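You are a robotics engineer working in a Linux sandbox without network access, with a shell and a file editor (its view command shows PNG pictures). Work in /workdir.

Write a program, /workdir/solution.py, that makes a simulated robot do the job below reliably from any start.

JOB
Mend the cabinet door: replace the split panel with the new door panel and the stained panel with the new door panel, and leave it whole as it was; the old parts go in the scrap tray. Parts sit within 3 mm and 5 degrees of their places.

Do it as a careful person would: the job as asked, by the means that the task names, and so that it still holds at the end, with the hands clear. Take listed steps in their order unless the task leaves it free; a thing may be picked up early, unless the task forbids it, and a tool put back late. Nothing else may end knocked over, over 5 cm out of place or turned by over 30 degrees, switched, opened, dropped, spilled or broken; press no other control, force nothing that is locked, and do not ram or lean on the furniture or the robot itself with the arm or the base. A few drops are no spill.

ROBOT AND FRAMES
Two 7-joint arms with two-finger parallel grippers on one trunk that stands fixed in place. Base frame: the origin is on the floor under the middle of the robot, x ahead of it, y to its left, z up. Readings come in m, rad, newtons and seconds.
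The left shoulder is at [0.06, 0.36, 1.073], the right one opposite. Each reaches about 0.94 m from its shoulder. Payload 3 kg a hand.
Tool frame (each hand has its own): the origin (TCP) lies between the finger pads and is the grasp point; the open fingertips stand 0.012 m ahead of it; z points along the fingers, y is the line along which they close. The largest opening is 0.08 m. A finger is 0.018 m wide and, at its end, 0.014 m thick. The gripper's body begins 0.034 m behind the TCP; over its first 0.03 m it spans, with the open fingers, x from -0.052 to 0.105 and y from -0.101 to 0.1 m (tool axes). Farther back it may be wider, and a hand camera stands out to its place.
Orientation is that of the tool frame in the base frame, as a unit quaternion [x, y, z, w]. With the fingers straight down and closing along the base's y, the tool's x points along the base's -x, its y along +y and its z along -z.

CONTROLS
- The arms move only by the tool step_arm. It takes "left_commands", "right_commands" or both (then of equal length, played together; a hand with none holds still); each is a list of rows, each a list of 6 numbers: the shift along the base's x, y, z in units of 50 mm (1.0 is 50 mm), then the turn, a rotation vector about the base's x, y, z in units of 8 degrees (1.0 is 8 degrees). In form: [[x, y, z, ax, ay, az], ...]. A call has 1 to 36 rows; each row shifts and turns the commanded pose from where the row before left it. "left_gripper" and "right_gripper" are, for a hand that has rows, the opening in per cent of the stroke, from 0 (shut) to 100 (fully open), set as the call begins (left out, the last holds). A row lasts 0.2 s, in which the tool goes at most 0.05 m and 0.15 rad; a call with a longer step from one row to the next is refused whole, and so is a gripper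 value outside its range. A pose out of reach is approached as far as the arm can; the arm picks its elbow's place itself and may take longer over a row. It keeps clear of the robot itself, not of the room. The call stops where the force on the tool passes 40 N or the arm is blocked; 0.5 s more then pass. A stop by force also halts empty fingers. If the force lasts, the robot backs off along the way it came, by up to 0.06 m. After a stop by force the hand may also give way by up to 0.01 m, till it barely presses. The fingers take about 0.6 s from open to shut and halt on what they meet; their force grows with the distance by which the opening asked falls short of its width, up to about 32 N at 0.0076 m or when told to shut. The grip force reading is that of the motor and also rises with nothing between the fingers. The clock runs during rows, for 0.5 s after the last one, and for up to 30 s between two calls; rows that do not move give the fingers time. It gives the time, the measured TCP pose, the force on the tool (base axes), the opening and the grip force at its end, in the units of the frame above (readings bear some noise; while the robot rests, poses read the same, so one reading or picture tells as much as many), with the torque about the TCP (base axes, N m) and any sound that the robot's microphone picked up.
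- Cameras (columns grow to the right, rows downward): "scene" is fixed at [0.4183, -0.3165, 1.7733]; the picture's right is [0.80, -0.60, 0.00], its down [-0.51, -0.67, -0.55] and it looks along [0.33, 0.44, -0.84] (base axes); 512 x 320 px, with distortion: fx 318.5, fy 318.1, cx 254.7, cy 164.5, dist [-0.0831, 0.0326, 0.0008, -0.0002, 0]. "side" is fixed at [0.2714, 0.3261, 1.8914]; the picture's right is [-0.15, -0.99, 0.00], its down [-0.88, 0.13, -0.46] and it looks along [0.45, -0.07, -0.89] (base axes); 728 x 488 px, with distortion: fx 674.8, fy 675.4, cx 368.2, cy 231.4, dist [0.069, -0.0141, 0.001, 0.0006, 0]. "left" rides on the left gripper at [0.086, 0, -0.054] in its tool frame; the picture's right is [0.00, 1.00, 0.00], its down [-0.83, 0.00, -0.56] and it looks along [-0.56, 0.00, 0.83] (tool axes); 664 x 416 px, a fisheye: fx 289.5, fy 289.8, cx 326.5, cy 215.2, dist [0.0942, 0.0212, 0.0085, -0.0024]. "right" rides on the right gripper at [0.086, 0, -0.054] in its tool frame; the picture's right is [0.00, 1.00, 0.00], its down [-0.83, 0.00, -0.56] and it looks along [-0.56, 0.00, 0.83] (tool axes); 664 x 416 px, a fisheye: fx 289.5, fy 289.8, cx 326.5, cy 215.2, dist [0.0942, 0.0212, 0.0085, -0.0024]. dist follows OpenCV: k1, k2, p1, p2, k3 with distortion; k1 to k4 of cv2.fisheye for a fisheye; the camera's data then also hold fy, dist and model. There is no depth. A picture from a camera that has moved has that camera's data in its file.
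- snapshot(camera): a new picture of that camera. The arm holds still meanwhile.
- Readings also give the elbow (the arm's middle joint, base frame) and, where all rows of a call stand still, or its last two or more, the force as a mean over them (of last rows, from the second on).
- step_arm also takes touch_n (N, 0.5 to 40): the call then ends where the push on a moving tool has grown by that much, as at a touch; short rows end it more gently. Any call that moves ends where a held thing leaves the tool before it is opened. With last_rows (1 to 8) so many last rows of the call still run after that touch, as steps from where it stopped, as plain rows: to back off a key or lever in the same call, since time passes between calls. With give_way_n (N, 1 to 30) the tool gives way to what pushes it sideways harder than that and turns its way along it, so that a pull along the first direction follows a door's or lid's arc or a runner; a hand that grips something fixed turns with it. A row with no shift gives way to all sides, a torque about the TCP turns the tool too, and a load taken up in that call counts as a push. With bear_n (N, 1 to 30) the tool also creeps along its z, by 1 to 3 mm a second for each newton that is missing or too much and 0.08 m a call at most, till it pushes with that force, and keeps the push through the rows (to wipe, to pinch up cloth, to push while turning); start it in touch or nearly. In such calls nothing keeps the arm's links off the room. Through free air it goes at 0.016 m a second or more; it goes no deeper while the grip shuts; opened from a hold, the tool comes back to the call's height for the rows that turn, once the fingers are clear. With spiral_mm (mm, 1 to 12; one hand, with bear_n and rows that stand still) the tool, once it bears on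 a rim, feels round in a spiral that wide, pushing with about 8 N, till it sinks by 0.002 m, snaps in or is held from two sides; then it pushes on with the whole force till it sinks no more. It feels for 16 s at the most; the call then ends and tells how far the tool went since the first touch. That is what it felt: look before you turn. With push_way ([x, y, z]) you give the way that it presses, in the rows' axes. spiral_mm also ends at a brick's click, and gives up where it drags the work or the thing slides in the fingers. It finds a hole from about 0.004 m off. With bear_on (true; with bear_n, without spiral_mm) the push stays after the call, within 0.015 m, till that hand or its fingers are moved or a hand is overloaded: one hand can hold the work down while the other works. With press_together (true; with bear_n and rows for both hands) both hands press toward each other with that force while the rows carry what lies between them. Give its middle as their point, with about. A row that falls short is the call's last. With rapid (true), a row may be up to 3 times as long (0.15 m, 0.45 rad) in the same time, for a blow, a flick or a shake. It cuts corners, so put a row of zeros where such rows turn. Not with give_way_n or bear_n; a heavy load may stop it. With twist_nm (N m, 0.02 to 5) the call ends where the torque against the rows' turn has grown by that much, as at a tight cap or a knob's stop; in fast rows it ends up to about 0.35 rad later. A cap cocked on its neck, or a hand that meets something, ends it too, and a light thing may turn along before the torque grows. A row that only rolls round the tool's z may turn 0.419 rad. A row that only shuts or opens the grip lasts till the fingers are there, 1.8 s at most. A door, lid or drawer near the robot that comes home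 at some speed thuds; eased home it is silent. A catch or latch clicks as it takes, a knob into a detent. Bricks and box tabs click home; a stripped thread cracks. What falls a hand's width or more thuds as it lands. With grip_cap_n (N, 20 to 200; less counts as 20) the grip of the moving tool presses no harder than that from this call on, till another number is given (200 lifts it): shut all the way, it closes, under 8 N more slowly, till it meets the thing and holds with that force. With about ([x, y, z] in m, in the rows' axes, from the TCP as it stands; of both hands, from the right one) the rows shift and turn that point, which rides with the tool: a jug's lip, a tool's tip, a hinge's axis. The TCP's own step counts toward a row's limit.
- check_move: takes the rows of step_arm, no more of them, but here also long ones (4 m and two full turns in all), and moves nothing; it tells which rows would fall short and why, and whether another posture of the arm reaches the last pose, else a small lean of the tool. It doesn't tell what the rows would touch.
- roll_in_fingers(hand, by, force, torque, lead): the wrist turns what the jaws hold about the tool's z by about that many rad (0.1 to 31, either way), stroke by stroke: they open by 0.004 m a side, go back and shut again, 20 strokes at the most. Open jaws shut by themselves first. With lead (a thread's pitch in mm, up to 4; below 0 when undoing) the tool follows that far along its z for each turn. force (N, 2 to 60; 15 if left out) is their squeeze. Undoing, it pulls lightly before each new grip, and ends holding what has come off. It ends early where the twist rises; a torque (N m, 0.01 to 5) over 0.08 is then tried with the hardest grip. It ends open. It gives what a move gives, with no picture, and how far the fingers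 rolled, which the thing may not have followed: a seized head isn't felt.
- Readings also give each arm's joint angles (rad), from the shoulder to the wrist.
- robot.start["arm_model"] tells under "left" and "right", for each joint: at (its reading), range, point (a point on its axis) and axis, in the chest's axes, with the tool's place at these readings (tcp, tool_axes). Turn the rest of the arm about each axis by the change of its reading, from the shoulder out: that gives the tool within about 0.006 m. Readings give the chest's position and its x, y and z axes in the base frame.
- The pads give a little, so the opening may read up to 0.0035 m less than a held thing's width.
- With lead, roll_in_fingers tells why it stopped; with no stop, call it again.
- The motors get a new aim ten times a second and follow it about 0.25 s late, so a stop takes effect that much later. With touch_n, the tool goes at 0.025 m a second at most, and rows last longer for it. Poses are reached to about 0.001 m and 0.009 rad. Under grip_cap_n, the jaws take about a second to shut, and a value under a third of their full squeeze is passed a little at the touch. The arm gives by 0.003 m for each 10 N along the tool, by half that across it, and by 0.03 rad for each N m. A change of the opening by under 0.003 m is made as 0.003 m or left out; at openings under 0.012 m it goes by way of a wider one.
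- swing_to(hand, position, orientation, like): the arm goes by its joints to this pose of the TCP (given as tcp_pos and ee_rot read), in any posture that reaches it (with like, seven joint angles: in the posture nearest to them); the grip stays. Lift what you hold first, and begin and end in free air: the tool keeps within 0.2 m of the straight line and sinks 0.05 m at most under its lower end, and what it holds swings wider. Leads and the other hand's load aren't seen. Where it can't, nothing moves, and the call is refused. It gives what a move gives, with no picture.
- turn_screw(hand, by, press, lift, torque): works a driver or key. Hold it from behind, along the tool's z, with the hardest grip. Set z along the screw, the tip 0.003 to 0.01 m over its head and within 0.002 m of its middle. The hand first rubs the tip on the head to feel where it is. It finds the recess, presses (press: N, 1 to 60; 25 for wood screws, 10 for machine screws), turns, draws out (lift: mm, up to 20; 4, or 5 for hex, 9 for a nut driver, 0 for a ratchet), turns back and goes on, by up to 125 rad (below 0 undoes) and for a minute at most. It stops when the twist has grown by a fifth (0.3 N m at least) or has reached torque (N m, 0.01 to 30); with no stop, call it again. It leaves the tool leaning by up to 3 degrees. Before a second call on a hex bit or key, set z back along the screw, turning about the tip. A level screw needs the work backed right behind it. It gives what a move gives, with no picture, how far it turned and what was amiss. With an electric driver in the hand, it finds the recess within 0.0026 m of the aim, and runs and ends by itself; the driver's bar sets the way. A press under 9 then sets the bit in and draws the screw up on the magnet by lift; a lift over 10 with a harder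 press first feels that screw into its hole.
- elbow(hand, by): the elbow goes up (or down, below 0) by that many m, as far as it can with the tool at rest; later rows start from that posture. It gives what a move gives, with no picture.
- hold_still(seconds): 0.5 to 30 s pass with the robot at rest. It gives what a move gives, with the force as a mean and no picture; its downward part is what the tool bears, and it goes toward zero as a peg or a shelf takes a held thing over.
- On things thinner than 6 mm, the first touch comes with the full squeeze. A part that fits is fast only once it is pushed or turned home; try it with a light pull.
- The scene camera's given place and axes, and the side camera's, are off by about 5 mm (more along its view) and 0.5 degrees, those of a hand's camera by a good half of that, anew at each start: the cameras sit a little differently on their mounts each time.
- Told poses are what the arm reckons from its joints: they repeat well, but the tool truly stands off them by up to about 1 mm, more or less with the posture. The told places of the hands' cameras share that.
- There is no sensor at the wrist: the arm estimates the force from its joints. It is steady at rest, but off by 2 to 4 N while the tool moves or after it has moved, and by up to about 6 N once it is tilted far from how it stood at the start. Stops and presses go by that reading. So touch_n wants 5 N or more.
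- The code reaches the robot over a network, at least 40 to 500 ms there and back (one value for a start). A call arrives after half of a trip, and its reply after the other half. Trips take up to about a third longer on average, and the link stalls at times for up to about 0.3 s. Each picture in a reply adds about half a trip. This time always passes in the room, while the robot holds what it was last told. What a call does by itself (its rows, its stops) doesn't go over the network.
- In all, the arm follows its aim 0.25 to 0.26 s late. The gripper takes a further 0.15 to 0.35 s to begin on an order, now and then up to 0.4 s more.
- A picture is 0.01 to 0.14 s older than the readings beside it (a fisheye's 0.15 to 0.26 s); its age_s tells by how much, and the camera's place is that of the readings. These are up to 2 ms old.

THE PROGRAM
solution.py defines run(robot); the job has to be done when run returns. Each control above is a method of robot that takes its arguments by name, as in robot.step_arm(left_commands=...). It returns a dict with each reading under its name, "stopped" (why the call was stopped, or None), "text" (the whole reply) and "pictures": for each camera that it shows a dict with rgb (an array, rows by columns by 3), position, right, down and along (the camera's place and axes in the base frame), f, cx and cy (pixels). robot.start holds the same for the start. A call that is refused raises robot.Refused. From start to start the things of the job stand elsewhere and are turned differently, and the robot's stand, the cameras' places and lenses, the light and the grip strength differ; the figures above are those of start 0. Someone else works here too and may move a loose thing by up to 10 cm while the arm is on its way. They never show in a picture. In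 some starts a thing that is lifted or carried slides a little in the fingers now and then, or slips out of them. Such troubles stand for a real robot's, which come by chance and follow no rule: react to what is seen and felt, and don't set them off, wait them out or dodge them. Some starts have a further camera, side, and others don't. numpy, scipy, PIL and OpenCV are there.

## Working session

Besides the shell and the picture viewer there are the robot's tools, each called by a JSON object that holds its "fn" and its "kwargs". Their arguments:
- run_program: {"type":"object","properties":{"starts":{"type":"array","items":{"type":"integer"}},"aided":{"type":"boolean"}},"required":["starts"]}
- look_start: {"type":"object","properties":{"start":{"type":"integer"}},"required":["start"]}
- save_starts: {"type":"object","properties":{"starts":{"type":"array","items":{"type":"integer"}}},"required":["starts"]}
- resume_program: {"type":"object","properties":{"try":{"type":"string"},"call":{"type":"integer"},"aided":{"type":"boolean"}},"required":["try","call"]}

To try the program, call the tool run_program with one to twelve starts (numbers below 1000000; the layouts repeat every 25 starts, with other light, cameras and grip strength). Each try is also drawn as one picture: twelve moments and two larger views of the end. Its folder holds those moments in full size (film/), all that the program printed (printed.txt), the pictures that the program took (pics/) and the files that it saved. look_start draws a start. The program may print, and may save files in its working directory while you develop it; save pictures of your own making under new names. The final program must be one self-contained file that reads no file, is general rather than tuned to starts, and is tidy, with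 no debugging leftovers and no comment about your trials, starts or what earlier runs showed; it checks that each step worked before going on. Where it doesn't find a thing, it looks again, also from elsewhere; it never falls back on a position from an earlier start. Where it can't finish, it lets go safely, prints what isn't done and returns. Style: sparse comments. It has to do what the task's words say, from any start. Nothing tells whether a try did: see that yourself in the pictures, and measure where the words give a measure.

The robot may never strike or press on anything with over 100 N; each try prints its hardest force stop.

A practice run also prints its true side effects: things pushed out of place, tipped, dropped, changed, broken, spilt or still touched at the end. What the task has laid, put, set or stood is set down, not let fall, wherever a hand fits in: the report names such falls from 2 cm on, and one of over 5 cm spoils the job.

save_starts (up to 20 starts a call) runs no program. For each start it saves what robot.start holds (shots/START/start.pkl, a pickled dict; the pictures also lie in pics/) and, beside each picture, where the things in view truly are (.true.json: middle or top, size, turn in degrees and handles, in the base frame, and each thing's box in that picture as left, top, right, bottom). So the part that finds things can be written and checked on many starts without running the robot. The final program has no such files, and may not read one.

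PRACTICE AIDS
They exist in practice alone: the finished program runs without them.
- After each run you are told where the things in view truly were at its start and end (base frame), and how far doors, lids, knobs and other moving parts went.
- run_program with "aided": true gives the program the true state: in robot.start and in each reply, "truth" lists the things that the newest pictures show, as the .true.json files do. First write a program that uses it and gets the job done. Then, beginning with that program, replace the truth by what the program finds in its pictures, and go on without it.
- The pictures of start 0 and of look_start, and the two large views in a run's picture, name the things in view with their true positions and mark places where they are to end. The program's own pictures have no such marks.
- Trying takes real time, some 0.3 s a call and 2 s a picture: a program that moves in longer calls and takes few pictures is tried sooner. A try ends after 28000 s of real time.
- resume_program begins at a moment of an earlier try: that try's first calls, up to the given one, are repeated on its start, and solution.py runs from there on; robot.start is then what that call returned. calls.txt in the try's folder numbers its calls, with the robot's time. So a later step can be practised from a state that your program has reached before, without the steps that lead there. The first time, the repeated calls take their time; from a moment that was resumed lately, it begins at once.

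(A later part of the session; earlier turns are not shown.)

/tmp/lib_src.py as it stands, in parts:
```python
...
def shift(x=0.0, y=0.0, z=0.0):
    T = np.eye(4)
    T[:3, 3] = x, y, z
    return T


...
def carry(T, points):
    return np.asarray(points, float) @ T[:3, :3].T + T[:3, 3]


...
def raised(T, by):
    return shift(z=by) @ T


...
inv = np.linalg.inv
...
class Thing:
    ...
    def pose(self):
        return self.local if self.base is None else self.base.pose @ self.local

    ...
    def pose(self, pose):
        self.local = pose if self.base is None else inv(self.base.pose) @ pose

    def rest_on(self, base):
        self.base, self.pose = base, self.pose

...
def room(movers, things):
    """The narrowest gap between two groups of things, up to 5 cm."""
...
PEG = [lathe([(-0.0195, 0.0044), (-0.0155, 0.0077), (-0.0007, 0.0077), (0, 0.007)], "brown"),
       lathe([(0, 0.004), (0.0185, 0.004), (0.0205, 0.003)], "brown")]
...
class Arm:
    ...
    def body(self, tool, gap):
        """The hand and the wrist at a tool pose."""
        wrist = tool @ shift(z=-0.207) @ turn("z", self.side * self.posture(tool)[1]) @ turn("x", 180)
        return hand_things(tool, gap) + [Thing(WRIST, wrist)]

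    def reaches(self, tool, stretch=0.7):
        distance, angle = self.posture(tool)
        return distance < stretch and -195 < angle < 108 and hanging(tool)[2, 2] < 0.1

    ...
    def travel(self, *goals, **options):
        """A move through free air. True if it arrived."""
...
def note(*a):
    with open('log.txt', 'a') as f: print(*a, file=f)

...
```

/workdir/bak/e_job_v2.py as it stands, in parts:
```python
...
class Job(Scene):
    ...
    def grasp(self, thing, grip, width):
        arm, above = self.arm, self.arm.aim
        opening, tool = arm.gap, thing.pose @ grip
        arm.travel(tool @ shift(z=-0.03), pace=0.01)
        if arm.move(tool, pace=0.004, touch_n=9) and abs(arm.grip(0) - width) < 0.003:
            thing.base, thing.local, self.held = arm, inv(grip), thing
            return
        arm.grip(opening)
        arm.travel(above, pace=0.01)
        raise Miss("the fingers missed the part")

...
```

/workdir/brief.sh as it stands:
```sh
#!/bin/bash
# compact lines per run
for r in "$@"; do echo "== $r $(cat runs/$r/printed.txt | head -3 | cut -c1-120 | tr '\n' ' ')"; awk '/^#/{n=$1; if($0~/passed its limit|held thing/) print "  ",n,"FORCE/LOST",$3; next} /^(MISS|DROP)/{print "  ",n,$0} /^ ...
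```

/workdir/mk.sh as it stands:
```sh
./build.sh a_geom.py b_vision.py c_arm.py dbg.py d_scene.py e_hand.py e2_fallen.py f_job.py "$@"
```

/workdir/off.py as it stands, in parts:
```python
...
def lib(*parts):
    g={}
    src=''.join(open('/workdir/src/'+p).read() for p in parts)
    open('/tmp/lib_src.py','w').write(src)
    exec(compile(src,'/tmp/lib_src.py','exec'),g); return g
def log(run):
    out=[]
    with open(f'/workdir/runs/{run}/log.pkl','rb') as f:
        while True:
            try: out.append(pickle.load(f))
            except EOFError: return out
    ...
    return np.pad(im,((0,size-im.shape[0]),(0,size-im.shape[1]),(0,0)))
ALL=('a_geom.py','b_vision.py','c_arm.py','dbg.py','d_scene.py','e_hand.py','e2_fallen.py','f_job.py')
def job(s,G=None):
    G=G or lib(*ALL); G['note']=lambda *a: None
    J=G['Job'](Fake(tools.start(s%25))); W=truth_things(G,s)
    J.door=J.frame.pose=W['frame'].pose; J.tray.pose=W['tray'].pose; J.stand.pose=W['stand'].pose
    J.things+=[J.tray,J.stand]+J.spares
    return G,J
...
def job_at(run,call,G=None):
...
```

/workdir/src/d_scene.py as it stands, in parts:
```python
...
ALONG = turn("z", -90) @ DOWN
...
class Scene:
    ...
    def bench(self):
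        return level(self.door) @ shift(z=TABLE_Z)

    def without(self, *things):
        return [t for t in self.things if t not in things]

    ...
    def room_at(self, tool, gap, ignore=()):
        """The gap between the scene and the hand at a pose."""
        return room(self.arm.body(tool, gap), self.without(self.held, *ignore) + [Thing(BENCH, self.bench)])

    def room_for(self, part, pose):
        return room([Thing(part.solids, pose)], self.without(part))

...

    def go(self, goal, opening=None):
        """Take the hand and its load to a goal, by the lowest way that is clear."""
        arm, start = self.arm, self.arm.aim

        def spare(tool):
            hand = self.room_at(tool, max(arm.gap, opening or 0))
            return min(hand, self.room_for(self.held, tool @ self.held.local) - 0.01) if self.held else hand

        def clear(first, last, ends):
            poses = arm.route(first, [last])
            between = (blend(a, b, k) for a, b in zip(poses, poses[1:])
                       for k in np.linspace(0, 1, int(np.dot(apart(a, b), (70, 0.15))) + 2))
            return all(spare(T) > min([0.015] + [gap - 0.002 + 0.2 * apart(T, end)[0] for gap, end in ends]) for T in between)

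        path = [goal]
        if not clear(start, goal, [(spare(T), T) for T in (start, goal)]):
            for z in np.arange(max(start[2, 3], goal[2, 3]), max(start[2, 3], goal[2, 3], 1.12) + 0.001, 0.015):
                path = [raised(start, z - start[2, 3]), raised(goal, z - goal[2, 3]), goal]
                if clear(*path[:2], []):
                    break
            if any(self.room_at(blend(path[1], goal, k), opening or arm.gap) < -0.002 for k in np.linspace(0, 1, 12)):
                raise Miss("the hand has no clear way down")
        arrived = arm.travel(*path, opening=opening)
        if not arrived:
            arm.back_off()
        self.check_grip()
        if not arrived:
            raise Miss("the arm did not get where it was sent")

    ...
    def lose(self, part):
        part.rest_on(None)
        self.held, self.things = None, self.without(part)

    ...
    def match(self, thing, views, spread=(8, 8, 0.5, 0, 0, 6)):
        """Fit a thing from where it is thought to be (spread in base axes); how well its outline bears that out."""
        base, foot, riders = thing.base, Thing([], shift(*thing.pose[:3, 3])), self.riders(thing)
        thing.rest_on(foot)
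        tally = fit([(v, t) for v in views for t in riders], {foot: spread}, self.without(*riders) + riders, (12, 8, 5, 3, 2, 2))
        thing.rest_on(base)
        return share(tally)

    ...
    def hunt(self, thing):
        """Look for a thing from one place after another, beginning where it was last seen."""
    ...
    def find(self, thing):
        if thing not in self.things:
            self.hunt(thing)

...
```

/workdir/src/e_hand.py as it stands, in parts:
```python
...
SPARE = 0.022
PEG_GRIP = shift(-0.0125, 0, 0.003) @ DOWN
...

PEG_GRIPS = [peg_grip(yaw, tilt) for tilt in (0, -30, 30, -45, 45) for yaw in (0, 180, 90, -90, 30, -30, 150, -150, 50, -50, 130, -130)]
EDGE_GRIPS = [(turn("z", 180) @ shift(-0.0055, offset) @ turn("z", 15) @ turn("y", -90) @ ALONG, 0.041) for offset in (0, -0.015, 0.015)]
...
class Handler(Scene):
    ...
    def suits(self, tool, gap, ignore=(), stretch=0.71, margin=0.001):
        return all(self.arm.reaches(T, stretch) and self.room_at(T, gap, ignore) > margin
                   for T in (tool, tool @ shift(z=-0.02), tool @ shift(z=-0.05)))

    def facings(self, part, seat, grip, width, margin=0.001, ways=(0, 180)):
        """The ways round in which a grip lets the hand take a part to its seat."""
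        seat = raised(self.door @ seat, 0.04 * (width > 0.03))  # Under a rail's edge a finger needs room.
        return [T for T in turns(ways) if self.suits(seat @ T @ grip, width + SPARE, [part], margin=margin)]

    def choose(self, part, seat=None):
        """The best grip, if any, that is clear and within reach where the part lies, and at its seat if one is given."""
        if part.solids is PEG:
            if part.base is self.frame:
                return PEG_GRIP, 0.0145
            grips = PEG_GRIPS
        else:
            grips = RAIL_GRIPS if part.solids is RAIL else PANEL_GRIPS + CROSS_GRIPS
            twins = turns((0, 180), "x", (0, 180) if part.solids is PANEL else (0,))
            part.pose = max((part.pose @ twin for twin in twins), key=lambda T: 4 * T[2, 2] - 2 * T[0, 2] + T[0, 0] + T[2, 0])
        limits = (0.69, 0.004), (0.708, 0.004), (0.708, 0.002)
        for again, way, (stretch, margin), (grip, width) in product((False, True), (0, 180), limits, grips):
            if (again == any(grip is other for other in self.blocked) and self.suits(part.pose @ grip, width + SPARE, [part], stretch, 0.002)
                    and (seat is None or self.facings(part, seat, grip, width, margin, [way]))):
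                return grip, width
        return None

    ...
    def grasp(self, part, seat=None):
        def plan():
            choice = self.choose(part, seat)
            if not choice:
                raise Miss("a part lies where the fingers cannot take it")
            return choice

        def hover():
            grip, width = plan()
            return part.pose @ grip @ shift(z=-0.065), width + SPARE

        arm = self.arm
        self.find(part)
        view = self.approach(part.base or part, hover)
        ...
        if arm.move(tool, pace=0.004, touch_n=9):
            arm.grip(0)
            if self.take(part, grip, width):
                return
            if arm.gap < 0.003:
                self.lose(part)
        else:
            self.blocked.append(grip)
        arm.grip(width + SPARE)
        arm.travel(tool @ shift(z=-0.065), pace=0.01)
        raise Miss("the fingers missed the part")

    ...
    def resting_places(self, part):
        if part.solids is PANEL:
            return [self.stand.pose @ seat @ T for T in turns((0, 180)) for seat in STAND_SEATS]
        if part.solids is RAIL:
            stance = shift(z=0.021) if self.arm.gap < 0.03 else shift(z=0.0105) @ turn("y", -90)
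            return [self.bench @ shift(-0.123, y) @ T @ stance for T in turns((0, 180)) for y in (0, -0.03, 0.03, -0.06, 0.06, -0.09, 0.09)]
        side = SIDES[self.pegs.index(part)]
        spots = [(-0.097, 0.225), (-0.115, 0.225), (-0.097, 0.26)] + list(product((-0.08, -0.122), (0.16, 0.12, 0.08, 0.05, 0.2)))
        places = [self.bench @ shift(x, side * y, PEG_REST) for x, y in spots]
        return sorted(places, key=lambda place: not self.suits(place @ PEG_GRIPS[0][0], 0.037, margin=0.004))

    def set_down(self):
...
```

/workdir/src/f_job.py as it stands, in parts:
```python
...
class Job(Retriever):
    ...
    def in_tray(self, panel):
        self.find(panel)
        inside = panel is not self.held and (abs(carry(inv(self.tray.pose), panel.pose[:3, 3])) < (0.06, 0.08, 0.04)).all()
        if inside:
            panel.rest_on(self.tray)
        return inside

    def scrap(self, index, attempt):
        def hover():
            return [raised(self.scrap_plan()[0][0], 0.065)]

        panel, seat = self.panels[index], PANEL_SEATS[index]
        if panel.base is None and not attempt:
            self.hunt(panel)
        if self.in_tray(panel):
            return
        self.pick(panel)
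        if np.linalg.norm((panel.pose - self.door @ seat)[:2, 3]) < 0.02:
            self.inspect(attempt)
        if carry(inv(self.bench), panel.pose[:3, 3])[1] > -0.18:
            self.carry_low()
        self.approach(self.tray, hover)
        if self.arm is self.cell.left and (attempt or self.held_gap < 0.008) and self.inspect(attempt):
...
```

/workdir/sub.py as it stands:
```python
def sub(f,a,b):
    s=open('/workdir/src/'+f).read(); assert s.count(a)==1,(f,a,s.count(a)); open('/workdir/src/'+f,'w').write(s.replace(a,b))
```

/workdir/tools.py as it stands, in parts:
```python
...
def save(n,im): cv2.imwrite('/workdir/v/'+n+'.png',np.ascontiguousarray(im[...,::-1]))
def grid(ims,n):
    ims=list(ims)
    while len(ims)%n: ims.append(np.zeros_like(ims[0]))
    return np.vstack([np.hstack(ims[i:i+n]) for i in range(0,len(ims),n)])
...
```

```bash
cd /workdir && cat > /tmp/d73.py <<'E'
from off import *
G,J=job_at('060_start73',194)
mm=G['mm']; room=G['room']
p=J.pegs[1]; print(mm(p.pose), p.base, mm(J.tray.pose))
names={id(t):n for n,t in dict(frame=J.frame,jig=J.jig,rail=J.rail,tray=J.tray,stand=J.stand,p0=J.panels[0],p1=J.panels[1],p2=J.panels[2],g0=J.pegs[0]).items()}
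for g,w in G['PEG_GRIPS'][:26]:
    T=p.pose@g
    out=[]
    for dz in (0,.02,.05):
        U=T@G['shift'](z=-dz)
        b=J.arm.body(U,w+.022)
        r=min((room([x],[t]),names.get(id(t),'bench'),i) for t in J.without(p)+[G['Thing'](G['BENCH'],J.bench)] for i,x in enumerate(b))
        out.append((J.arm.reaches(U,.708),round(r[0]*1000,1),*r[1:]))
    print(mm(g@G['inv'](G['DOWN']))[3:],re.sub('np.float64|np.','',str(out)))
E
sed -i '1a import re' /tmp/d73.py; python3 /tmp/d73.py | head -16
```

```text
replay ended Stop(194)
[626.1  76.8 746.1   0.    0.   -0.7] None [685.5 -79.4 739.6   0.    0.   -6.2]
[0. 0. 0.] [(True_, (-2.5), 'tray', 1), (True_, (5.2), 'tray', 1), (True_, (17.1), 'tray', 1)]
[  0.   0. 180.] [(True_, (-3.4), 'frame', 2), (True_, (-3.4), 'frame', 2), (True_, (-3.4), 'frame', 2)]
[ 0.  0. 90.] [(False_, (-14.1), 'jig', 1), (False_, (-10.7), 'frame', 2), (False_, (-18.4), 'frame', 2)]
[  0.   0. -90.] [(True_, (-14.1), 'jig', 0), (True_, (-10.7), 'frame', 2), (True_, (-18.4), 'frame', 2)]
[ 0.  0. 30.] [(True_, (-2.5), 'tray', 1), (True_, (4.1), 'tray', 1), (True_, (14.4), 'jig', 1)]
[  0.   0. -30.] [(True_, (0.8), 'tray', 1), (True_, (2.4), 'tray', 1), (True_, (6.7), 'rail', 2)]
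[  0.   0. 150.] [(True_, (1.2), 'tray', 0), (True_, (2.8), 'tray', 0), (True_, (6.7), 'rail', 2)]
[  -0.   -0. -150.] [(True_, (-6.6), 'p2', 2), (True_, (-4.3), 'p2', 2), (True_, (-8.8), 'p2', 2)]
[ 0.  0. 50.] [(True_, (0.5), 'jig', 1), (True_, (7.1), 'jig', 1), (True_, (11.0), 'jig', 1)]
[  0.   0. -50.] [(True_, (-6.6), 'frame', 2), (True_, (-5.7), 'p2', 2), (True_, (-10.2), 'rail', 2)]
[  0.   0. 130.] [(False_, (-6.6), 'frame', 2), (False_, (-5.7), 'p2', 2), (False_, (-10.2), 'rail', 2)]
[  -0.   -0. -130.] [(True_, (0.5), 'jig', 0), (True_, (7.0), 'p2', 2), (True_, (2.2), 'rail', 2)]
[  0. -30.   0.] [(True_, (-0.8), 'tray', 1), (True_, (5.9), 'tray', 1), (True_, (14.8), 'tray', 1)]
[ 46.6  -0.  173.9] [(True_, (-46.9), 'rail', 2), (True_, (-46.9), 'rail', 2), (True_, (-46.9), 'rail', 2)]
```

```bash
cd /workdir && python3 - <<'E'
from sub import sub
# narrower opening
sub('e_hand.py','''        """The best grip, if any, that is clear and within reach where the part lies, and at its seat if one is given."""
        if part.solids is PEG:
            if part.base is self.frame:
                return PEG_GRIP, 0.0145
''','''        """The best grip, width and opening, if any, that suit the part where it lies, and at its seat if one is given."""
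        if part.solids is PEG:
            if part.base is self.frame:
                return PEG_GRIP, 0.0145, 0.0145 + SPARE
''')
sub('e_hand.py','''        limits = (0.69, 0.004), (0.708, 0.004), (0.708, 0.002)
        for again, way, (stretch, margin), (grip, width) in product((False, True), (0, 180), limits, grips):
            if (again == any(grip is other for other in self.blocked) and self.suits(part.pose @ grip, width + SPARE, [part], stretch, 0.002)
                    and (seat is None or self.facings(part, seat, grip, width, margin, [way]))):
                return grip, width
''','''        limits = (0.69, 0.004), (0.708, 0.004), (0.708, 0.002)
        for again, spare, way, (stretch, margin), (grip, width) in product((False, True), (SPARE, 0.008), (0, 180), limits, grips):
            if (again == any(grip is other for other in self.blocked) and self.suits(part.pose @ grip, width + spare, [part], stretch, 0.002)
                    and (seat is None or self.facings(part, seat, grip, width, margin, [way]))):
                return grip, width, width + spare
''')
sub('e_hand.py','''            grip, width = plan()
            return part.pose @ grip @ shift(z=-0.065), width + SPARE
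''','''            grip, _, opening = plan()
            return part.pose @ grip @ shift(z=-0.065), opening
''')
sub('e_hand.py','''        grip, width = plan()
        tool = part.pose @ grip
        note('grip', mm(grip @ inv(ALONG)), width)
        arm.travel(tool @ shift(z=-0.04), pace=0.01, opening=width + SPARE)
''','''        grip, width, opening = plan()
        tool = part.pose @ grip
        note('grip', mm(grip @ inv(ALONG)), width, round(opening, 3))
        arm.travel(tool @ shift(z=-0.04), pace=0.01, opening=opening)
''')
sub('e_hand.py','''        arm.grip(width + SPARE)
        arm.travel(tool @ shift(z=-0.065), pace=0.01)
''','''        arm.grip(opening)
        arm.travel(tool @ shift(z=-0.065), pace=0.01)
''')
sub('e_hand.py','''        return sorted(places, key=lambda place: not self.suits(place @ PEG_GRIPS[0][0], 0.037, margin=0.004))
''','''        return sorted(places, key=lambda place: -min(self.room_at(place @ PEG_GRIPS[0][0] @ shift(z=-0.008), 0.037), 0.0095))
''')
# in tray
sub('f_job.py','''        self.find(panel)
        inside = panel is not self.held and (abs(carry(inv(self.tray.pose), panel.pose[:3, 3])) < (0.06, 0.08, 0.04)).all()
        if inside:
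            panel.rest_on(self.tray)
        return inside
''','''        def inside():
            return panel is not self.held and (abs(carry(inv(self.tray.pose), panel.pose[:3, 3])) < (0.06, 0.08, 0.04)).all()

        if panel not in self.things:
            self.hunt(panel)
            if inside():
                self.hunt(panel)  # Once more, from close by.
        if inside():
            panel.rest_on(self.tray)
        return inside()
''')
sub('f_job.py','''        if panel.base is None and not attempt:
            self.hunt(panel)
''','''        if panel.base is None and not attempt:
            self.lose(panel)
''')
E
cat > /tmp/pp.py <<'E'
from off import *
G=lib(*ALL)
for s in range(25):
    G,J=job(s,G); out=[]
    for p in J.pegs:
        J.held=p
        for pl in J.resting_places(p):
            T=pl@G['PEG_GRIPS'][0][0]
            if J.room_for(p,pl)>.004 and J.suits(T,.036): break
        out.append((np.round(G['carry'](G['inv'](J.bench),pl[:3,3])[:2],3).tolist(), round(1000*G['room'](J.arm.body(T,.037),J.without(p)),1)))
        p.rest_on(None); p.pose=pl
    print(s,out)
E
python3 /tmp/pp.py | sed 's/np.float64//g'
```

```text
0 [([-0.097, 0.225], (15.5)), ([-0.097, -0.225], (13.7))]
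1 [([-0.097, 0.225], (15.5)), ([-0.097, -0.225], (14.7))]
2 [([-0.097, 0.225], (9.5)), ([-0.097, -0.225], (11.2))]
3 [([-0.097, 0.225], (15.4)), ([-0.097, -0.225], (12.5))]
4 [([-0.08, 0.08], (15.5)), ([-0.097, -0.225], (13.3))]
5 [([-0.08, 0.08], (15.5)), ([-0.097, -0.225], (15.5))]
6 [([-0.08, 0.08], (15.5)), ([-0.097, -0.225], (7.6))]
7 [([-0.08, 0.12], (15.5)), ([-0.097, -0.225], (14.7))]
8 [([-0.097, 0.225], (15.5)), ([-0.115, -0.225], (12.5))]
9 [([-0.08, 0.12], (15.5)), ([-0.097, -0.225], (15.5))]
10 [([-0.097, 0.225], (9.5)), ([-0.097, -0.225], (12.5))]
11 [([-0.097, 0.225], (15.5)), ([-0.097, -0.225], (12.5))]
12 [([-0.097, 0.225], (15.5)), ([-0.097, -0.225], (12.5))]
13 [([-0.115, 0.225], (9.5)), ([-0.08, -0.16], (12.5))]
14 [([-0.115, 0.225], (18.8)), ([-0.115, -0.225], (10.9))]
15 [([-0.097, 0.225], (15.5)), ([-0.097, -0.225], (15.5))]
16 [([-0.08, 0.12], (15.5)), ([-0.097, -0.225], (12.5))]
17 [([-0.115, 0.225], (14.2)), ([-0.08, -0.16], (9.2))]
18 [([-0.097, 0.225], (15.5)), ([-0.097, -0.225], (15.5))]
19 [([-0.115, 0.225], (21.6)), ([-0.08, -0.16], (12.5))]
20 [([-0.097, 0.225], (15.5)), ([-0.08, -0.16], (12.5))]
21 [([-0.08, 0.12], (15.5)), ([-0.115, -0.225], (9.4))]
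22 [([-0.097, 0.225], (15.5)), ([-0.097, -0.225], (15.5))]
23 [([-0.097, 0.225], (15.5)), ([-0.08, -0.12], (12.5))]
24 [([-0.097, 0.225], (15.5)), ([-0.08, -0.16], (12.1))]
```

```bash
cd /workdir && python3 - <<'E'
from sub import sub
sub('d_scene.py','''    def go(self, goal, opening=None):
        """Take the hand and its load to a goal, by the lowest way that is clear."""
        arm, start = self.arm, self.arm.aim
''','''    def porch(self, *ends):
        """A low pose close to the door, for a load on its way between the door's top and the bench in front."""
        part, (low, high) = self.held, sorted(ends, key=lambda T: T[2, 3])
        (x, y, _), (over, _, _) = (carry(inv(self.bench) @ T, part.local[:3, 3]) for T in (low, high))
        if x > -0.06 or abs(y) > 0.2 or abs(over) > 0.02:
            return []
        way = (shift(*-0.035 * self.bench[:3, 0]) @ raised(high, -z) for z in np.arange(0, high[2, 3] - low[2, 3], 0.01))
        return list(takewhile(lambda T: self.room_at(T, self.arm.gap) > 0.016
                              and self.room_for(part, raised(T, -0.02) @ part.local) > 0.011, way))[-1:]

    def go(self, goal, opening=None):
        """Take the hand and its load to a goal, by the lowest way that is clear."""
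        for pose in self.porch(self.arm.aim, goal) if self.held else []:
            self.go(pose)
        arm, start = self.arm, self.arm.aim
''')
E
./mk.sh; cat > /tmp/paths.py <<'E'
import sys,re
for run in sys.argv[1:]:
    print(run)
    on=False
    for l in open(f'/workdir/runs/{run}/log.txt'):
        m=re.match(r'#(\d+) (\d+)s (\S+) l (\[[^]]*\]).* g (\S+)',l)
        if m and 'travel' in m[3] and 'go' in m[3] and .003<float(m[5])<.025: print(' ',m[1],m[2],re.sub(r':\d+','',m[3]),m[4],m[5])
E
```

```text
(no output)
```

{"fn": "run_program", "kwargs": {"starts": [76,77,78,79,80,81,82,83]}}

```text
start 76: the program ran to its end; ended at 573 s after 220 calls; force stops 0; side effects: none; picture: runs/061_start76/film.png
truly, at the start (base frame, m): door rail middle [0.71, 0.29, 0.911], turned -90.0 degrees; door panel middle [0.723, 0.619, 0.802], turned -105.0 degrees; door panel middle [0.781, 0.603, 0.802], turned -105.0 degrees; door panel middle [0.71, 0.189, 0.841], turned -90.0 degrees; walnut peg middle [0.7, 0.449, 0.911], turned -90.0 degrees; walnut peg middle [0.7, 0.131, 0.911], turned -90.0 degrees; split panel middle [0.71, 0.391, 0.841], turned -90.0 degrees; stained panel middle [0.71, 0.29, 0.841], turned -90.0 degrees; scrap tray inside top [0.72, -0.099, 0.746], turned -108.0 degrees; scrap tray middle [0.72, -0.099, 0.757], turned -108.0 degrees
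truly, at the end (base frame, m): door rail middle [0.71, 0.289, 0.911], turned -90.0 degrees; door panel middle [0.71, 0.39, 0.841], turned -90.0 degrees; door panel middle [0.71, 0.29, 0.841], turned -90.0 degrees; door panel middle [0.71, 0.188, 0.841], turned -90.0 degrees; walnut peg middle [0.7, 0.449, 0.911], turned -90.0 degrees; walnut peg middle [0.7, 0.131, 0.911], turned -90.0 degrees; split panel middle [0.758, -0.061, 0.752], turned 70.0 degrees; stained panel middle [0.739, -0.135, 0.755], turned -108.0 degrees; scrap tray inside top [0.72, -0.099, 0.746], turned -108.0 degrees; panelled door frame middle [0.71, 0.29, 0.842], turned -90.0 degrees; panel stand middle [0.753, 0.611, 0.764], turned -106.0 degrees

start 77: the program ran to its end; ended at 495 s after 223 calls; force stops 0; side effects: none; picture: runs/061_start77/film.png
truly, at the start (base frame, m): door rail middle [0.71, 0.29, 0.911], turned -90.0 degrees; door panel middle [0.688, 0.573, 0.802], turned -105.0 degrees; door panel middle [0.746, 0.557, 0.802], turned -105.0 degrees; door panel middle [0.71, 0.189, 0.841], turned -90.0 degrees; walnut peg middle [0.7, 0.449, 0.911], turned -90.0 degrees; walnut peg middle [0.7, 0.131, 0.911], turned -90.0 degrees; split panel middle [0.71, 0.391, 0.841], turned -90.0 degrees; stained panel middle [0.71, 0.29, 0.841], turned -90.0 degrees; scrap tray inside top [0.702, -0.037, 0.746], turned -107.0 degrees
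truly, at the end (base frame, m): door rail middle [0.709, 0.29, 0.911], turned -90.0 degrees; door panel middle [0.709, 0.391, 0.841], turned -90.0 degrees; door panel middle [0.709, 0.291, 0.841], turned -90.0 degrees; door panel middle [0.71, 0.189, 0.841], turned -90.0 degrees; walnut peg middle [0.7, 0.449, 0.911], turned -90.0 degrees; walnut peg middle [0.7, 0.131, 0.911], turned -90.0 degrees; split panel middle [0.726, -0.045, 0.752], turned 70.0 degrees; stained panel middle [0.715, -0.093, 0.76], turned -106.0 degrees; scrap tray inside top [0.702, -0.037, 0.746], turned -107.0 degrees; panelled door frame middle [0.71, 0.29, 0.842], turned -90.0 degrees; panel stand middle [0.717, 0.565, 0.764], turned -105.0 degrees; scrap tray middle [0.702, -0.037, 0.757], turned -107.0 degrees

start 78: the program ran to its end; ended at 531 s after 228 calls; force stops 0; side effects: none; picture: runs/061_start78/film.png
truly, at the start (base frame, m): door rail middle [0.71, 0.29, 0.911], turned -90.0 degrees; door panel middle [0.685, 0.587, 0.802], turned -69.0 degrees; door panel middle [0.741, 0.609, 0.802], turned -69.0 degrees; door panel middle [0.71, 0.189, 0.841], turned -90.0 degrees; walnut peg middle [0.7, 0.449, 0.911], turned -90.0 degrees; walnut peg middle [0.7, 0.131, 0.911], turned -90.0 degrees; split panel middle [0.71, 0.391, 0.841], turned -90.0 degrees; stained panel middle [0.71, 0.29, 0.841], turned -90.0 degrees; scrap tray inside top [0.712, -0.067, 0.746], turned -117.0 degrees; scrap tray middle [0.712, -0.067, 0.757], turned -117.0 degrees
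truly, at the end (base frame, m): door rail middle [0.71, 0.29, 0.911], turned -90.0 degrees; door panel middle [0.71, 0.392, 0.841], turned -90.0 degrees; door panel middle [0.71, 0.291, 0.841], turned -90.0 degrees; door panel middle [0.71, 0.189, 0.841], turned -90.0 degrees; walnut peg middle [0.7, 0.449, 0.911], turned 90.0 degrees; walnut peg middle [0.7, 0.131, 0.911], turned -90.0 degrees; split panel middle [0.752, -0.035, 0.752], turned 62.0 degrees; stained panel middle [0.724, -0.107, 0.754], turned -117.0 degrees; scrap tray inside top [0.712, -0.067, 0.746], turned -117.0 degrees; panelled door frame middle [0.71, 0.29, 0.842], turned -90.0 degrees; panel stand middle [0.713, 0.598, 0.764], turned -69.0 degrees

start 79: the program ran to its end; ended at 22 s after 15 calls; force stops 0; side effects: none; picture: runs/061_start79/film.png
truly, at the start (base frame, m): door rail middle [0.71, 0.24, 0.911], turned -90.0 degrees; door panel middle [0.631, 0.537, 0.802], turned -119.0 degrees; door panel middle [0.684, 0.509, 0.802], turned -119.0 degrees; door panel middle [0.71, 0.139, 0.841], turned -90.0 degrees; walnut peg middle [0.7, 0.399, 0.911], turned -90.0 degrees; walnut peg middle [0.7, 0.081, 0.911], turned -90.0 degrees; split panel middle [0.71, 0.341, 0.841], turned -90.0 degrees; stained panel middle [0.71, 0.24, 0.841], turned -90.0 degrees; scrap tray inside top [0.745, -0.09, 0.746], turned -82.0 degrees
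truly, at the end (base frame, m): door rail middle [0.71, 0.24, 0.911], turned -90.0 degrees; door panel middle [0.631, 0.537, 0.802], turned -119.0 degrees; door panel middle [0.684, 0.509, 0.802], turned -119.0 degrees; door panel middle [0.71, 0.139, 0.841], turned -90.0 degrees; walnut peg middle [0.7, 0.399, 0.911], turned -90.0 degrees; walnut peg middle [0.7, 0.081, 0.911], turned -90.0 degrees; split panel middle [0.71, 0.341, 0.841], turned -90.0 degrees; stained panel middle [0.71, 0.24, 0.841], turned -90.0 degrees; scrap tray inside top [0.745, -0.09, 0.746], turned -82.0 degrees; panelled door frame middle [0.71, 0.24, 0.842], turned -90.0 degrees; panel stand middle [0.657, 0.523, 0.764], turned -119.0 degrees
Stopped because the door was not found. Not done: find the parts and mend the door.

start 80: the program ran to its end; ended at 503 s after 220 calls; force stops 0; side effects: none; picture: runs/061_start80/film.png
truly, at the start (base frame, m): door rail middle [0.71, 0.29, 0.911], turned -90.0 degrees; door panel middle [0.639, 0.554, 0.802], turned -78.0 degrees; door panel middle [0.698, 0.566, 0.802], turned -78.0 degrees; door panel middle [0.71, 0.189, 0.841], turned -90.0 degrees; walnut peg middle [0.7, 0.449, 0.911], turned -90.0 degrees; walnut peg middle [0.7, 0.131, 0.911], turned -90.0 degrees; split panel middle [0.71, 0.391, 0.841], turned -90.0 degrees; stained panel middle [0.71, 0.29, 0.841], turned -90.0 degrees; scrap tray inside top [0.789, -0.047, 0.746], turned -75.0 degrees
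truly, at the end (base frame, m): door rail middle [0.71, 0.29, 0.911], turned -90.0 degrees; door panel middle [0.71, 0.391, 0.841], turned -90.0 degrees; door panel middle [0.71, 0.29, 0.841], turned -90.0 degrees; door panel middle [0.71, 0.189, 0.841], turned -90.0 degrees; walnut peg middle [0.7, 0.449, 0.911], turned -90.0 degrees; walnut peg middle [0.7, 0.131, 0.911], turned -90.0 degrees; split panel middle [0.808, -0.041, 0.752], turned 101.0 degrees; stained panel middle [0.8, 0.016, 0.758], turned -77.0 degrees; scrap tray inside top [0.789, -0.047, 0.746], turned -75.0 degrees; panelled door frame middle [0.71, 0.29, 0.842], turned -90.0 degrees; panel stand middle [0.669, 0.56, 0.764], turned -78.0 degrees

start 81: the program ran to its end; ended at 592 s after 242 calls; force stops 0; side effects: none; picture: runs/061_start81/film.png
truly, at the start (base frame, m): door rail middle [0.71, 0.29, 0.911], turned -90.0 degrees; door panel middle [0.646, 0.574, 0.802], turned -61.0 degrees; door panel middle [0.698, 0.603, 0.802], turned -61.0 degrees; door panel middle [0.71, 0.189, 0.841], turned -90.0 degrees; walnut peg middle [0.7, 0.449, 0.911], turned -90.0 degrees; walnut peg middle [0.7, 0.131, 0.911], turned -90.0 degrees; split panel middle [0.71, 0.391, 0.841], turned -90.0 degrees; stained panel middle [0.71, 0.29, 0.841], turned -90.0 degrees; scrap tray inside top [0.692, -0.076, 0.746], turned -73.0 degrees
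truly, at the end (base frame, m): door rail middle [0.71, 0.289, 0.911], turned -90.0 degrees; door panel middle [0.709, 0.39, 0.841], turned -90.0 degrees; door panel middle [0.709, 0.289, 0.841], turned -90.0 degrees; door panel middle [0.71, 0.188, 0.841], turned -90.0 degrees; walnut peg middle [0.7, 0.448, 0.911], turned -90.0 degrees; walnut peg middle [0.7, 0.13, 0.911], turned -90.0 degrees; split panel middle [0.703, -0.024, 0.752], turned 104.0 degrees; stained panel middle [0.727, -0.094, 0.755], turned -73.0 degrees; scrap tray inside top [0.692, -0.076, 0.746], turned -73.0 degrees; panelled door frame middle [0.71, 0.289, 0.842], turned -90.0 degrees; panel stand middle [0.672, 0.588, 0.764], turned -61.0 degrees

start 82: the program ran to its end; ended at 566 s after 221 calls; force stops 0; side effects: none; picture: runs/061_start82/film.png
truly, at the start (base frame, m): door rail middle [0.71, 0.29, 0.911], turned -90.0 degrees; door panel middle [0.648, 0.61, 0.802], turned -71.0 degrees; door panel middle [0.705, 0.629, 0.802], turned -71.0 degrees; door panel middle [0.71, 0.189, 0.841], turned -90.0 degrees; walnut peg middle [0.7, 0.449, 0.911], turned -90.0 degrees; walnut peg middle [0.7, 0.131, 0.911], turned -90.0 degrees; split panel middle [0.71, 0.391, 0.841], turned -90.0 degrees; stained panel middle [0.71, 0.29, 0.841], turned -90.0 degrees; scrap tray inside top [0.723, -0.094, 0.746], turned -103.0 degrees; scrap tray middle [0.723, -0.094, 0.757], turned -103.0 degrees; panelled door frame middle [0.71, 0.29, 0.842], turned -90.0 degrees
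truly, at the end (base frame, m): door rail middle [0.709, 0.289, 0.911], turned -90.0 degrees; door panel middle [0.71, 0.39, 0.841], turned -90.0 degrees; door panel middle [0.71, 0.29, 0.841], turned -90.0 degrees; door panel middle [0.71, 0.187, 0.841], turned -90.0 degrees; walnut peg middle [0.699, 0.448, 0.911], turned -90.0 degrees; walnut peg middle [0.7, 0.13, 0.911], turned -90.0 degrees; split panel middle [0.746, -0.051, 0.752], turned 74.0 degrees; stained panel middle [0.744, -0.13, 0.755], turned -103.0 degrees; scrap tray inside top [0.723, -0.094, 0.746], turned -103.0 degrees; panelled door frame middle [0.71, 0.289, 0.842], turned -90.0 degrees; panel stand middle [0.677, 0.62, 0.764], turned -71.0 degrees

start 83: the program ran to its end; ended at 474 s after 223 calls; force stops 0; side effects: none; picture: runs/061_start83/film.png
truly, at the start (base frame, m): door rail middle [0.71, 0.24, 0.911], turned -90.0 degrees; door panel middle [0.792, 0.558, 0.802], turned -111.0 degrees; door panel middle [0.848, 0.536, 0.802], turned -111.0 degrees; door panel middle [0.71, 0.139, 0.841], turned -90.0 degrees; walnut peg middle [0.7, 0.399, 0.911], turned -90.0 degrees; walnut peg middle [0.7, 0.081, 0.911], turned -90.0 degrees; split panel middle [0.71, 0.341, 0.841], turned -90.0 degrees; stained panel middle [0.71, 0.24, 0.841], turned -90.0 degrees; scrap tray inside top [0.732, -0.105, 0.746], turned -77.0 degrees; scrap tray middle [0.732, -0.105, 0.757], turned -77.0 degrees; panelled door frame middle [0.71, 0.24, 0.842], turned -90.0 degrees
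truly, at the end (base frame, m): door rail middle [0.709, 0.24, 0.911], turned -90.0 degrees; door panel middle [0.709, 0.341, 0.841], turned -90.0 degrees; door panel middle [0.71, 0.241, 0.841], turned -90.0 degrees; door panel middle [0.71, 0.139, 0.841], turned -90.0 degrees; walnut peg middle [0.7, 0.399, 0.911], turned -90.0 degrees; walnut peg middle [0.7, 0.081, 0.911], turned -90.0 degrees; split panel middle [0.755, -0.099, 0.752], turned 99.0 degrees; stained panel middle [0.748, -0.042, 0.758], turned -77.0 degrees; scrap tray inside top [0.732, -0.105, 0.746], turned -77.0 degrees; panelled door frame middle [0.71, 0.24, 0.842], turned -90.0 degrees
```

```bash
cd /workdir && ./brief.sh $(ls runs | grep 061_) | cut -c1-150; cat runs/061_start79/log.txt | cut -c1-200;  python3 - <<'E'
from off import *
L=log('061_start79')
ims=[list(e['pictures'].values())[0]['rgb'] for e in L if e['control']=='snapshot']
save('a',grid([im[::-1,::-1].copy() for im in ims],2))
E
```

```text
== 061_start76 
 pegs 0.3 0.1 T -0.6 F 0.3 T -0.6 F 0.2 | short 0.5 1.6 -0.2 2.2 -0.2 | min gauge 0.67 match 0.76 set 0.79 seated 0.76
== 061_start77 
 pegs 0.2 0.1 F -5.2 T 0.8 F -4.8 T 0.5 | short 1.0 3.1 0.7 2.8 -0.1 | min gauge 0.62 match 0.73 set 0.76 seated 0.76
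== 061_start78 
 #180 MISS fit_peg the fingers missed the part
 #181 locate brown 1 0.85 [583.8 477.3 745.5 0. 0. 5.6]
 pegs 0.2 0.0 F -3.6 T 0.6 F -2.0 T 0.3 | short 0.4 2.1 0.7 2.4 -0.0 | min gauge 0.52 match 0.8 set 0.8 seated 0.68
== 061_start79 Stopped because the door was not found. Not done: find the parts and mend the door. 
 pegs | short | min gauge match set seated 
== 061_start80 
 pegs 0.1 0.2 F -2.7 T 0.2 F -2.5 T 0.4 | short -0.1 1.5 0.3 0.5 0.0 | min gauge 0.71 match 0.69 set 0.54 seated 0.76
== 061_start81 
 #158 FORCE/LOST travel:629<go:811<go:790
 #159 MISS fit_rail a part slipped out of the fingers
 #164 locate red 3 0.92 [587.9 290.7 760.8 -0.2 0.1 -1. ]
 #194 MISS fit_peg the fingers missed the part
 #195 locate brown 1 0.87 [578.8 430. 746.4 0. 0. 10.6]
 pegs 0.2 0.0 F -2.2 T 0.1 F -4.2 T 0.4 | short 0.6 1.2 -0.1 1.5 -0.0 | min gauge 0.69 match 0.77 set 0.66 seated 0.76
== 061_start82 
 pegs 0.1 0.1 F -4.7 T -0.8 F -4.4 T 0.6 | short 0.1 2.1 0.5 2.0 -0.2 | min gauge 0.62 match 0.79 set 0.8 seated 0.76
== 061_start83 
 pegs 0.2 -0.0 T 0.2 F 0.6 F -5.1 T 0.5 | short 0.8 0.9 0.2 1.3 0.2 | min gauge 0.66 match 0.79 set 0.52 seated 0.76
#1 2s calibrate:872<survey:996<persist:1505 r [0.3598, -0.2603, 1.12] F [0.2, -0.3, 1.3] g 0.08
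#2 4s travel:629<swing:647<calibrate:872 r [0.36, -0.2602, 1.1201] F [-1.2, -0.7, 0.3] g 0.08
#3 6s find_door:861<calibrate:873<survey:996 l [0.5501, 0.2998, 1.0798] F [0.2, -1.2, -0.1] g 0.08
#4 7s travel:629<swing:647<find_door:861 l [0.55, 0.3, 1.0802] F [0.8, -0.2, 0.2] g 0.08
#6 10s find_door:861<calibrate:873<survey:996 l [0.4499, 0.1495, 1.0797] F [-0.4, 0.5, 0.8] g 0.08
#7 11s travel:629<swing:647<find_door:861 l [0.4497, 0.1506, 1.0799] F [0.8, -0.3, 0.5] g 0.08
#9 14s find_door:861<calibrate:873<survey:996 l [0.4502, 0.4499, 1.08] F [0.6, -1.6, 0.2] g 0.08
#10 16s travel:629<swing:647<find_door:861 l [0.4496, 0.4507, 1.0799] F [0.9, -1.2, 1.0] g 0.08
#12 19s find_door:861<calibrate:873<survey:996 l [0.4997, 0.2993, 1.0806] F [-0.4, 0.0, 1.0] g 0.08
#13 20s travel:629<swing:647<find_door:861 l [0.4999, 0.3006, 1.08] F [0.0, -0.8, -0.3] g 0.08
#15 22s travel:629<stand_down:1229<mend:1833 l [0.4998, 0.3006, 1.08] F [-0.1, -0.9, -0.3] g 0.08
```

View /workdir/v/a.png

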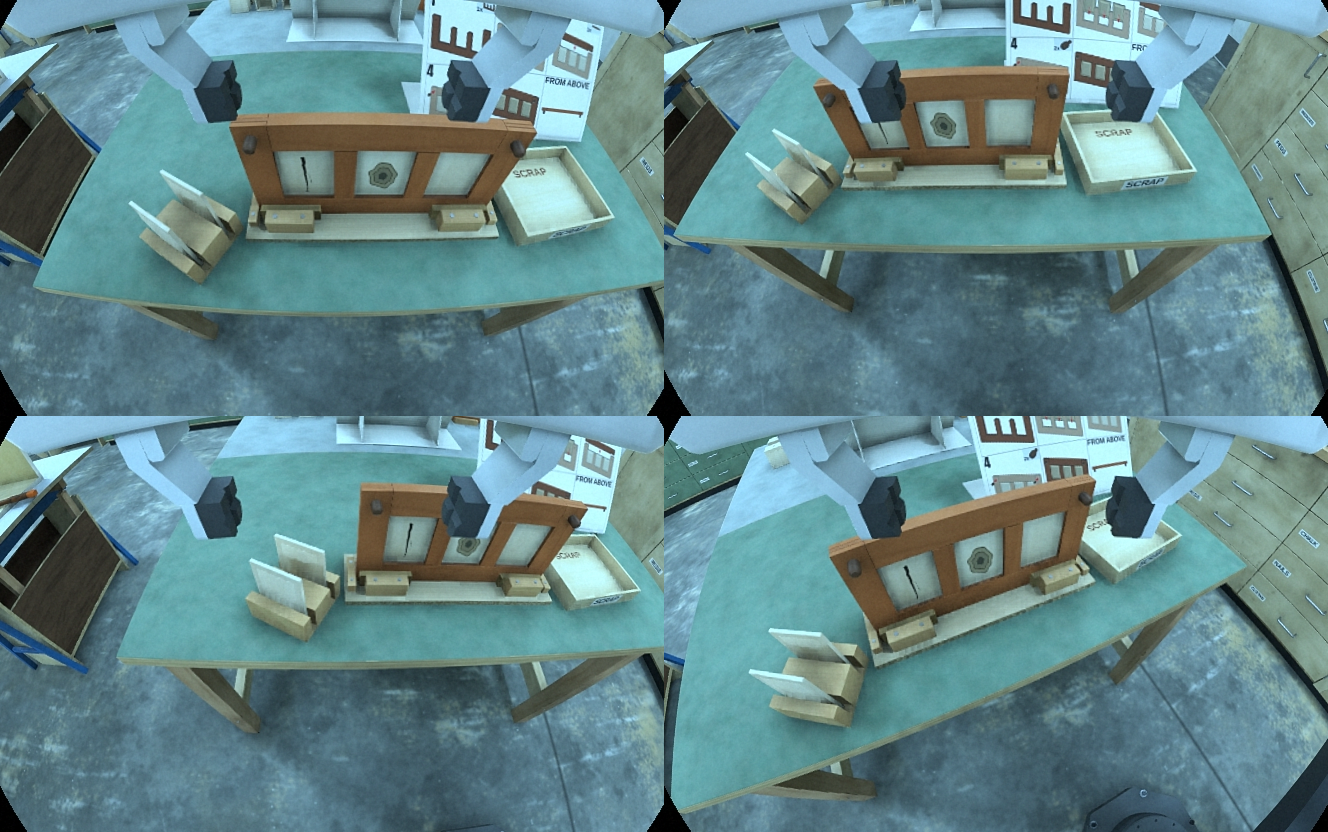

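{"fn": "save_starts", "kwargs": {"starts": [1000,1001,1002,1003,1004,1005,1006,1007,1008,1009,1010,1011,1012,1013,1014,1015,1016,1017,1018,1019]}}

```text
shots/1000: start.pkl, pics/000_scene.true.json, pics/000_right.true.json, pics/000_left.true.json, pics/000_side.true.json
shots/1001: start.pkl, pics/000_scene.true.json, pics/000_right.true.json, pics/000_left.true.json, pics/000_side.true.json
shots/1002: start.pkl, pics/000_scene.true.json, pics/000_right.true.json, pics/000_left.true.json, pics/000_side.true.json
shots/1003: start.pkl, pics/000_scene.true.json, pics/000_right.true.json, pics/000_left.true.json, pics/000_side.true.json
shots/1004: start.pkl, pics/000_scene.true.json, pics/000_right.true.json, pics/000_left.true.json, pics/000_side.true.json
shots/1005: start.pkl, pics/000_scene.true.json, pics/000_right.true.json, pics/000_left.true.json, pics/000_side.true.json
shots/1006: start.pkl, pics/000_scene.true.json, pics/000_right.true.json, pics/000_left.true.json, pics/000_side.true.json
shots/1007: start.pkl, pics/000_scene.true.json, pics/000_right.true.json, pics/000_left.true.json, pics/000_side.true.json
shots/1008: start.pkl, pics/000_scene.true.json, pics/000_right.true.json, pics/000_left.true.json, pics/000_side.true.json
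shots/1009: start.pkl, pics/000_scene.true.json, pics/000_right.true.json, pics/000_left.true.json, pics/000_side.true.json
shots/1010: start.pkl, pics/000_scene.true.json, pics/000_right.true.json, pics/000_left.true.json, pics/000_side.true.json
shots/1011: start.pkl, pics/000_scene.true.json, pics/000_right.true.json, pics/000_left.true.json, pics/000_side.true.json
shots/1012: start.pkl, pics/000_scene.true.json, pics/000_right.true.json, pics/000_left.true.json, pics/000_side.true.json
shots/1013: start.pkl, pics/000_scene.true.json, pics/000_right.true.json, pics/000_left.true.json, pics/000_side.true.json
shots/1014: start.pkl, pics/000_scene.true.json, pics/000_right.true.json, pics/000_left.true.json, pics/000_side.true.json
shots/1015: start.pkl, pics/000_scene.true.json, pics/000_right.true.json, pics/000_left.true.json, pics/000_side.true.json
shots/1016: start.pkl, pics/000_scene.true.json, pics/000_right.true.json, pics/000_left.true.json, pics/000_side.true.json
shots/1017: start.pkl, pics/000_scene.true.json, pics/000_right.true.json, pics/000_left.true.json, pics/000_side.true.json
shots/1018: start.pkl, pics/000_scene.true.json, pics/000_right.true.json, pics/000_left.true.json, pics/000_side.true.json
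shots/1019: start.pkl, pics/000_scene.true.json, pics/000_right.true.json, pics/000_left.true.json, pics/000_side.true.json
```

```bash
cd /workdir && cat tools.py | head -40; ls shots | wc -l; df -h . | tail -1; du -sh runs
```

```text
import json,glob,pickle
def truth(s):
    T={}
    for f in glob.glob(f'/workdir/shots/{s}/pics/*.true.json'):
        for t in json.load(open(f))['things']:
            k=(t['name'],tuple(t.get('centre',t.get('top'))))
            T[k]=t
    return sorted(T.values(),key=lambda t:(t['name'],t.get('centre',t.get('top'))[1]))
def start(s): return pickle.load(open(f'/workdir/shots/{s}/start.pkl','rb'))
import numpy as np, cv2
def project(c,P):
    P=np.asarray(P,float); sh=P.shape[:-1]
    Q=(P.reshape(-1,3)-np.asarray(c['position']))@np.array([c['right'],c['down'],c['along']]).T
    k=c['dist']
    if c.get('model')=='fisheye':
        r=np.hypot(Q[:,0],Q[:,1])+1e-12; t=np.arctan2(r,Q[:,2]); t2=t*t
        s=t*(1+t2*(k[0]+t2*(k[1]+t2*(k[2]+t2*k[3]))))/r
        s=np.where(t>1.5,1e3,s)
        x,y=Q[:,0]*s,Q[:,1]*s
    else:
        z=np.maximum(Q[:,2],1e-6);a,b=Q[:,0]/z,Q[:,1]/z; r2=np.minimum(a*a+b*b,2.5)
        g=1+r2*(k[0]+r2*(k[1]+r2*k[4]))
        x=a*g+2*k[2]*a*b+k[3]*(r2+2*a*a); y=b*g+k[2]*(r2+2*b*b)+2*k[3]*a*b
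    return np.stack([c['cx']+c['f']*x,c['cy']+c['fy']*y],-1).reshape(sh+(2,))
def ortho(c,o,u,v,nu,nv):
    G=np.asarray(o)+np.arange(nu)[None,:,None]*np.asarray(u)+np.arange(nv)[:,None,None]*np.asarray(v)
    m=project(c,G).astype(np.float32)
    return cv2.remap(c['rgb'],m[...,0],m[...,1],cv2.INTER_CUBIC)
def save(n,im): cv2.imwrite('/workdir/v/'+n+'.png',np.ascontiguousarray(im[...,::-1]))
def grid(ims,n):
    ims=list(ims)
    while len(ims)%n: ims.append(np.zeros_like(ims[0]))
    return np.vstack([np.hstack(ims[i:i+n]) for i in range(0,len(ims),n)])
def plane(c,o,u,v,w,h,res,gam=0.7,tick=0.01):
    "metric view of the plane through o (top-left), u right, v down"
    u=np.array(u,float);v=np.array(v,float)
    im=ortho(c,o,u*res,v*res,int(w/res),int(h/res)); im=(255*(im/255.)**gam).astype(np.uint8)
    for i in range(int(w/tick)+1):
        x=int(round(i*tick/res)); cv2.line(im,(x,0),(x,14 if i%5 else 30),(255,255,0),1)
        for j in range(int(h/tick)+1): cv2.circle(im,(x,int(round(j*tick/res))),1,(255,255,0) if i%5 or j%5 else (255,0,0),-1)
65
/dev/vda        252G   11G   71G  13% /
8.6G	runs
```

{"fn": "save_starts", "kwargs": {"starts": [1020,1021,1022,1023,1024,1025,1026,1027,1028,1029,1030,1031,1032,1033,1034,1035,1036,1037,1038,1039]}}

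```text
shots/1020: start.pkl, pics/000_scene.true.json, pics/000_right.true.json, pics/000_left.true.json, pics/000_side.true.json
shots/1021: start.pkl, pics/000_scene.true.json, pics/000_right.true.json, pics/000_left.true.json, pics/000_side.true.json
shots/1022: start.pkl, pics/000_scene.true.json, pics/000_right.true.json, pics/000_left.true.json, pics/000_side.true.json
shots/1023: start.pkl, pics/000_scene.true.json, pics/000_right.true.json, pics/000_left.true.json, pics/000_side.true.json
shots/1024: start.pkl, pics/000_scene.true.json, pics/000_right.true.json, pics/000_left.true.json, pics/000_side.true.json
shots/1025: start.pkl, pics/000_scene.true.json, pics/000_right.true.json, pics/000_left.true.json, pics/000_side.true.json
shots/1026: start.pkl, pics/000_scene.true.json, pics/000_right.true.json, pics/000_left.true.json, pics/000_side.true.json
shots/1027: start.pkl, pics/000_scene.true.json, pics/000_right.true.json, pics/000_left.true.json, pics/000_side.true.json
shots/1028: start.pkl, pics/000_scene.true.json, pics/000_right.true.json, pics/000_left.true.json, pics/000_side.true.json
shots/1029: start.pkl, pics/000_scene.true.json, pics/000_right.true.json, pics/000_left.true.json, pics/000_side.true.json
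shots/1030: start.pkl, pics/000_scene.true.json, pics/000_right.true.json, pics/000_left.true.json, pics/000_side.true.json
shots/1031: start.pkl, pics/000_scene.true.json, pics/000_right.true.json, pics/000_left.true.json, pics/000_side.true.json
shots/1032: start.pkl, pics/000_scene.true.json, pics/000_right.true.json, pics/000_left.true.json, pics/000_side.true.json
shots/1033: start.pkl, pics/000_scene.true.json, pics/000_right.true.json, pics/000_left.true.json, pics/000_side.true.json
shots/1034: start.pkl, pics/000_scene.true.json, pics/000_right.true.json, pics/000_left.true.json, pics/000_side.true.json
shots/1035: start.pkl, pics/000_scene.true.json, pics/000_right.true.json, pics/000_left.true.json, pics/000_side.true.json
shots/1036: start.pkl, pics/000_scene.true.json, pics/000_right.true.json, pics/000_left.true.json, pics/000_side.true.json
shots/1037: start.pkl, pics/000_scene.true.json, pics/000_right.true.json, pics/000_left.true.json, pics/000_side.true.json
shots/1038: start.pkl, pics/000_scene.true.json, pics/000_right.true.json, pics/000_left.true.json, pics/000_side.true.json
shots/1039: start.pkl, pics/000_scene.true.json, pics/000_right.true.json, pics/000_left.true.json, pics/000_side.true.json
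```

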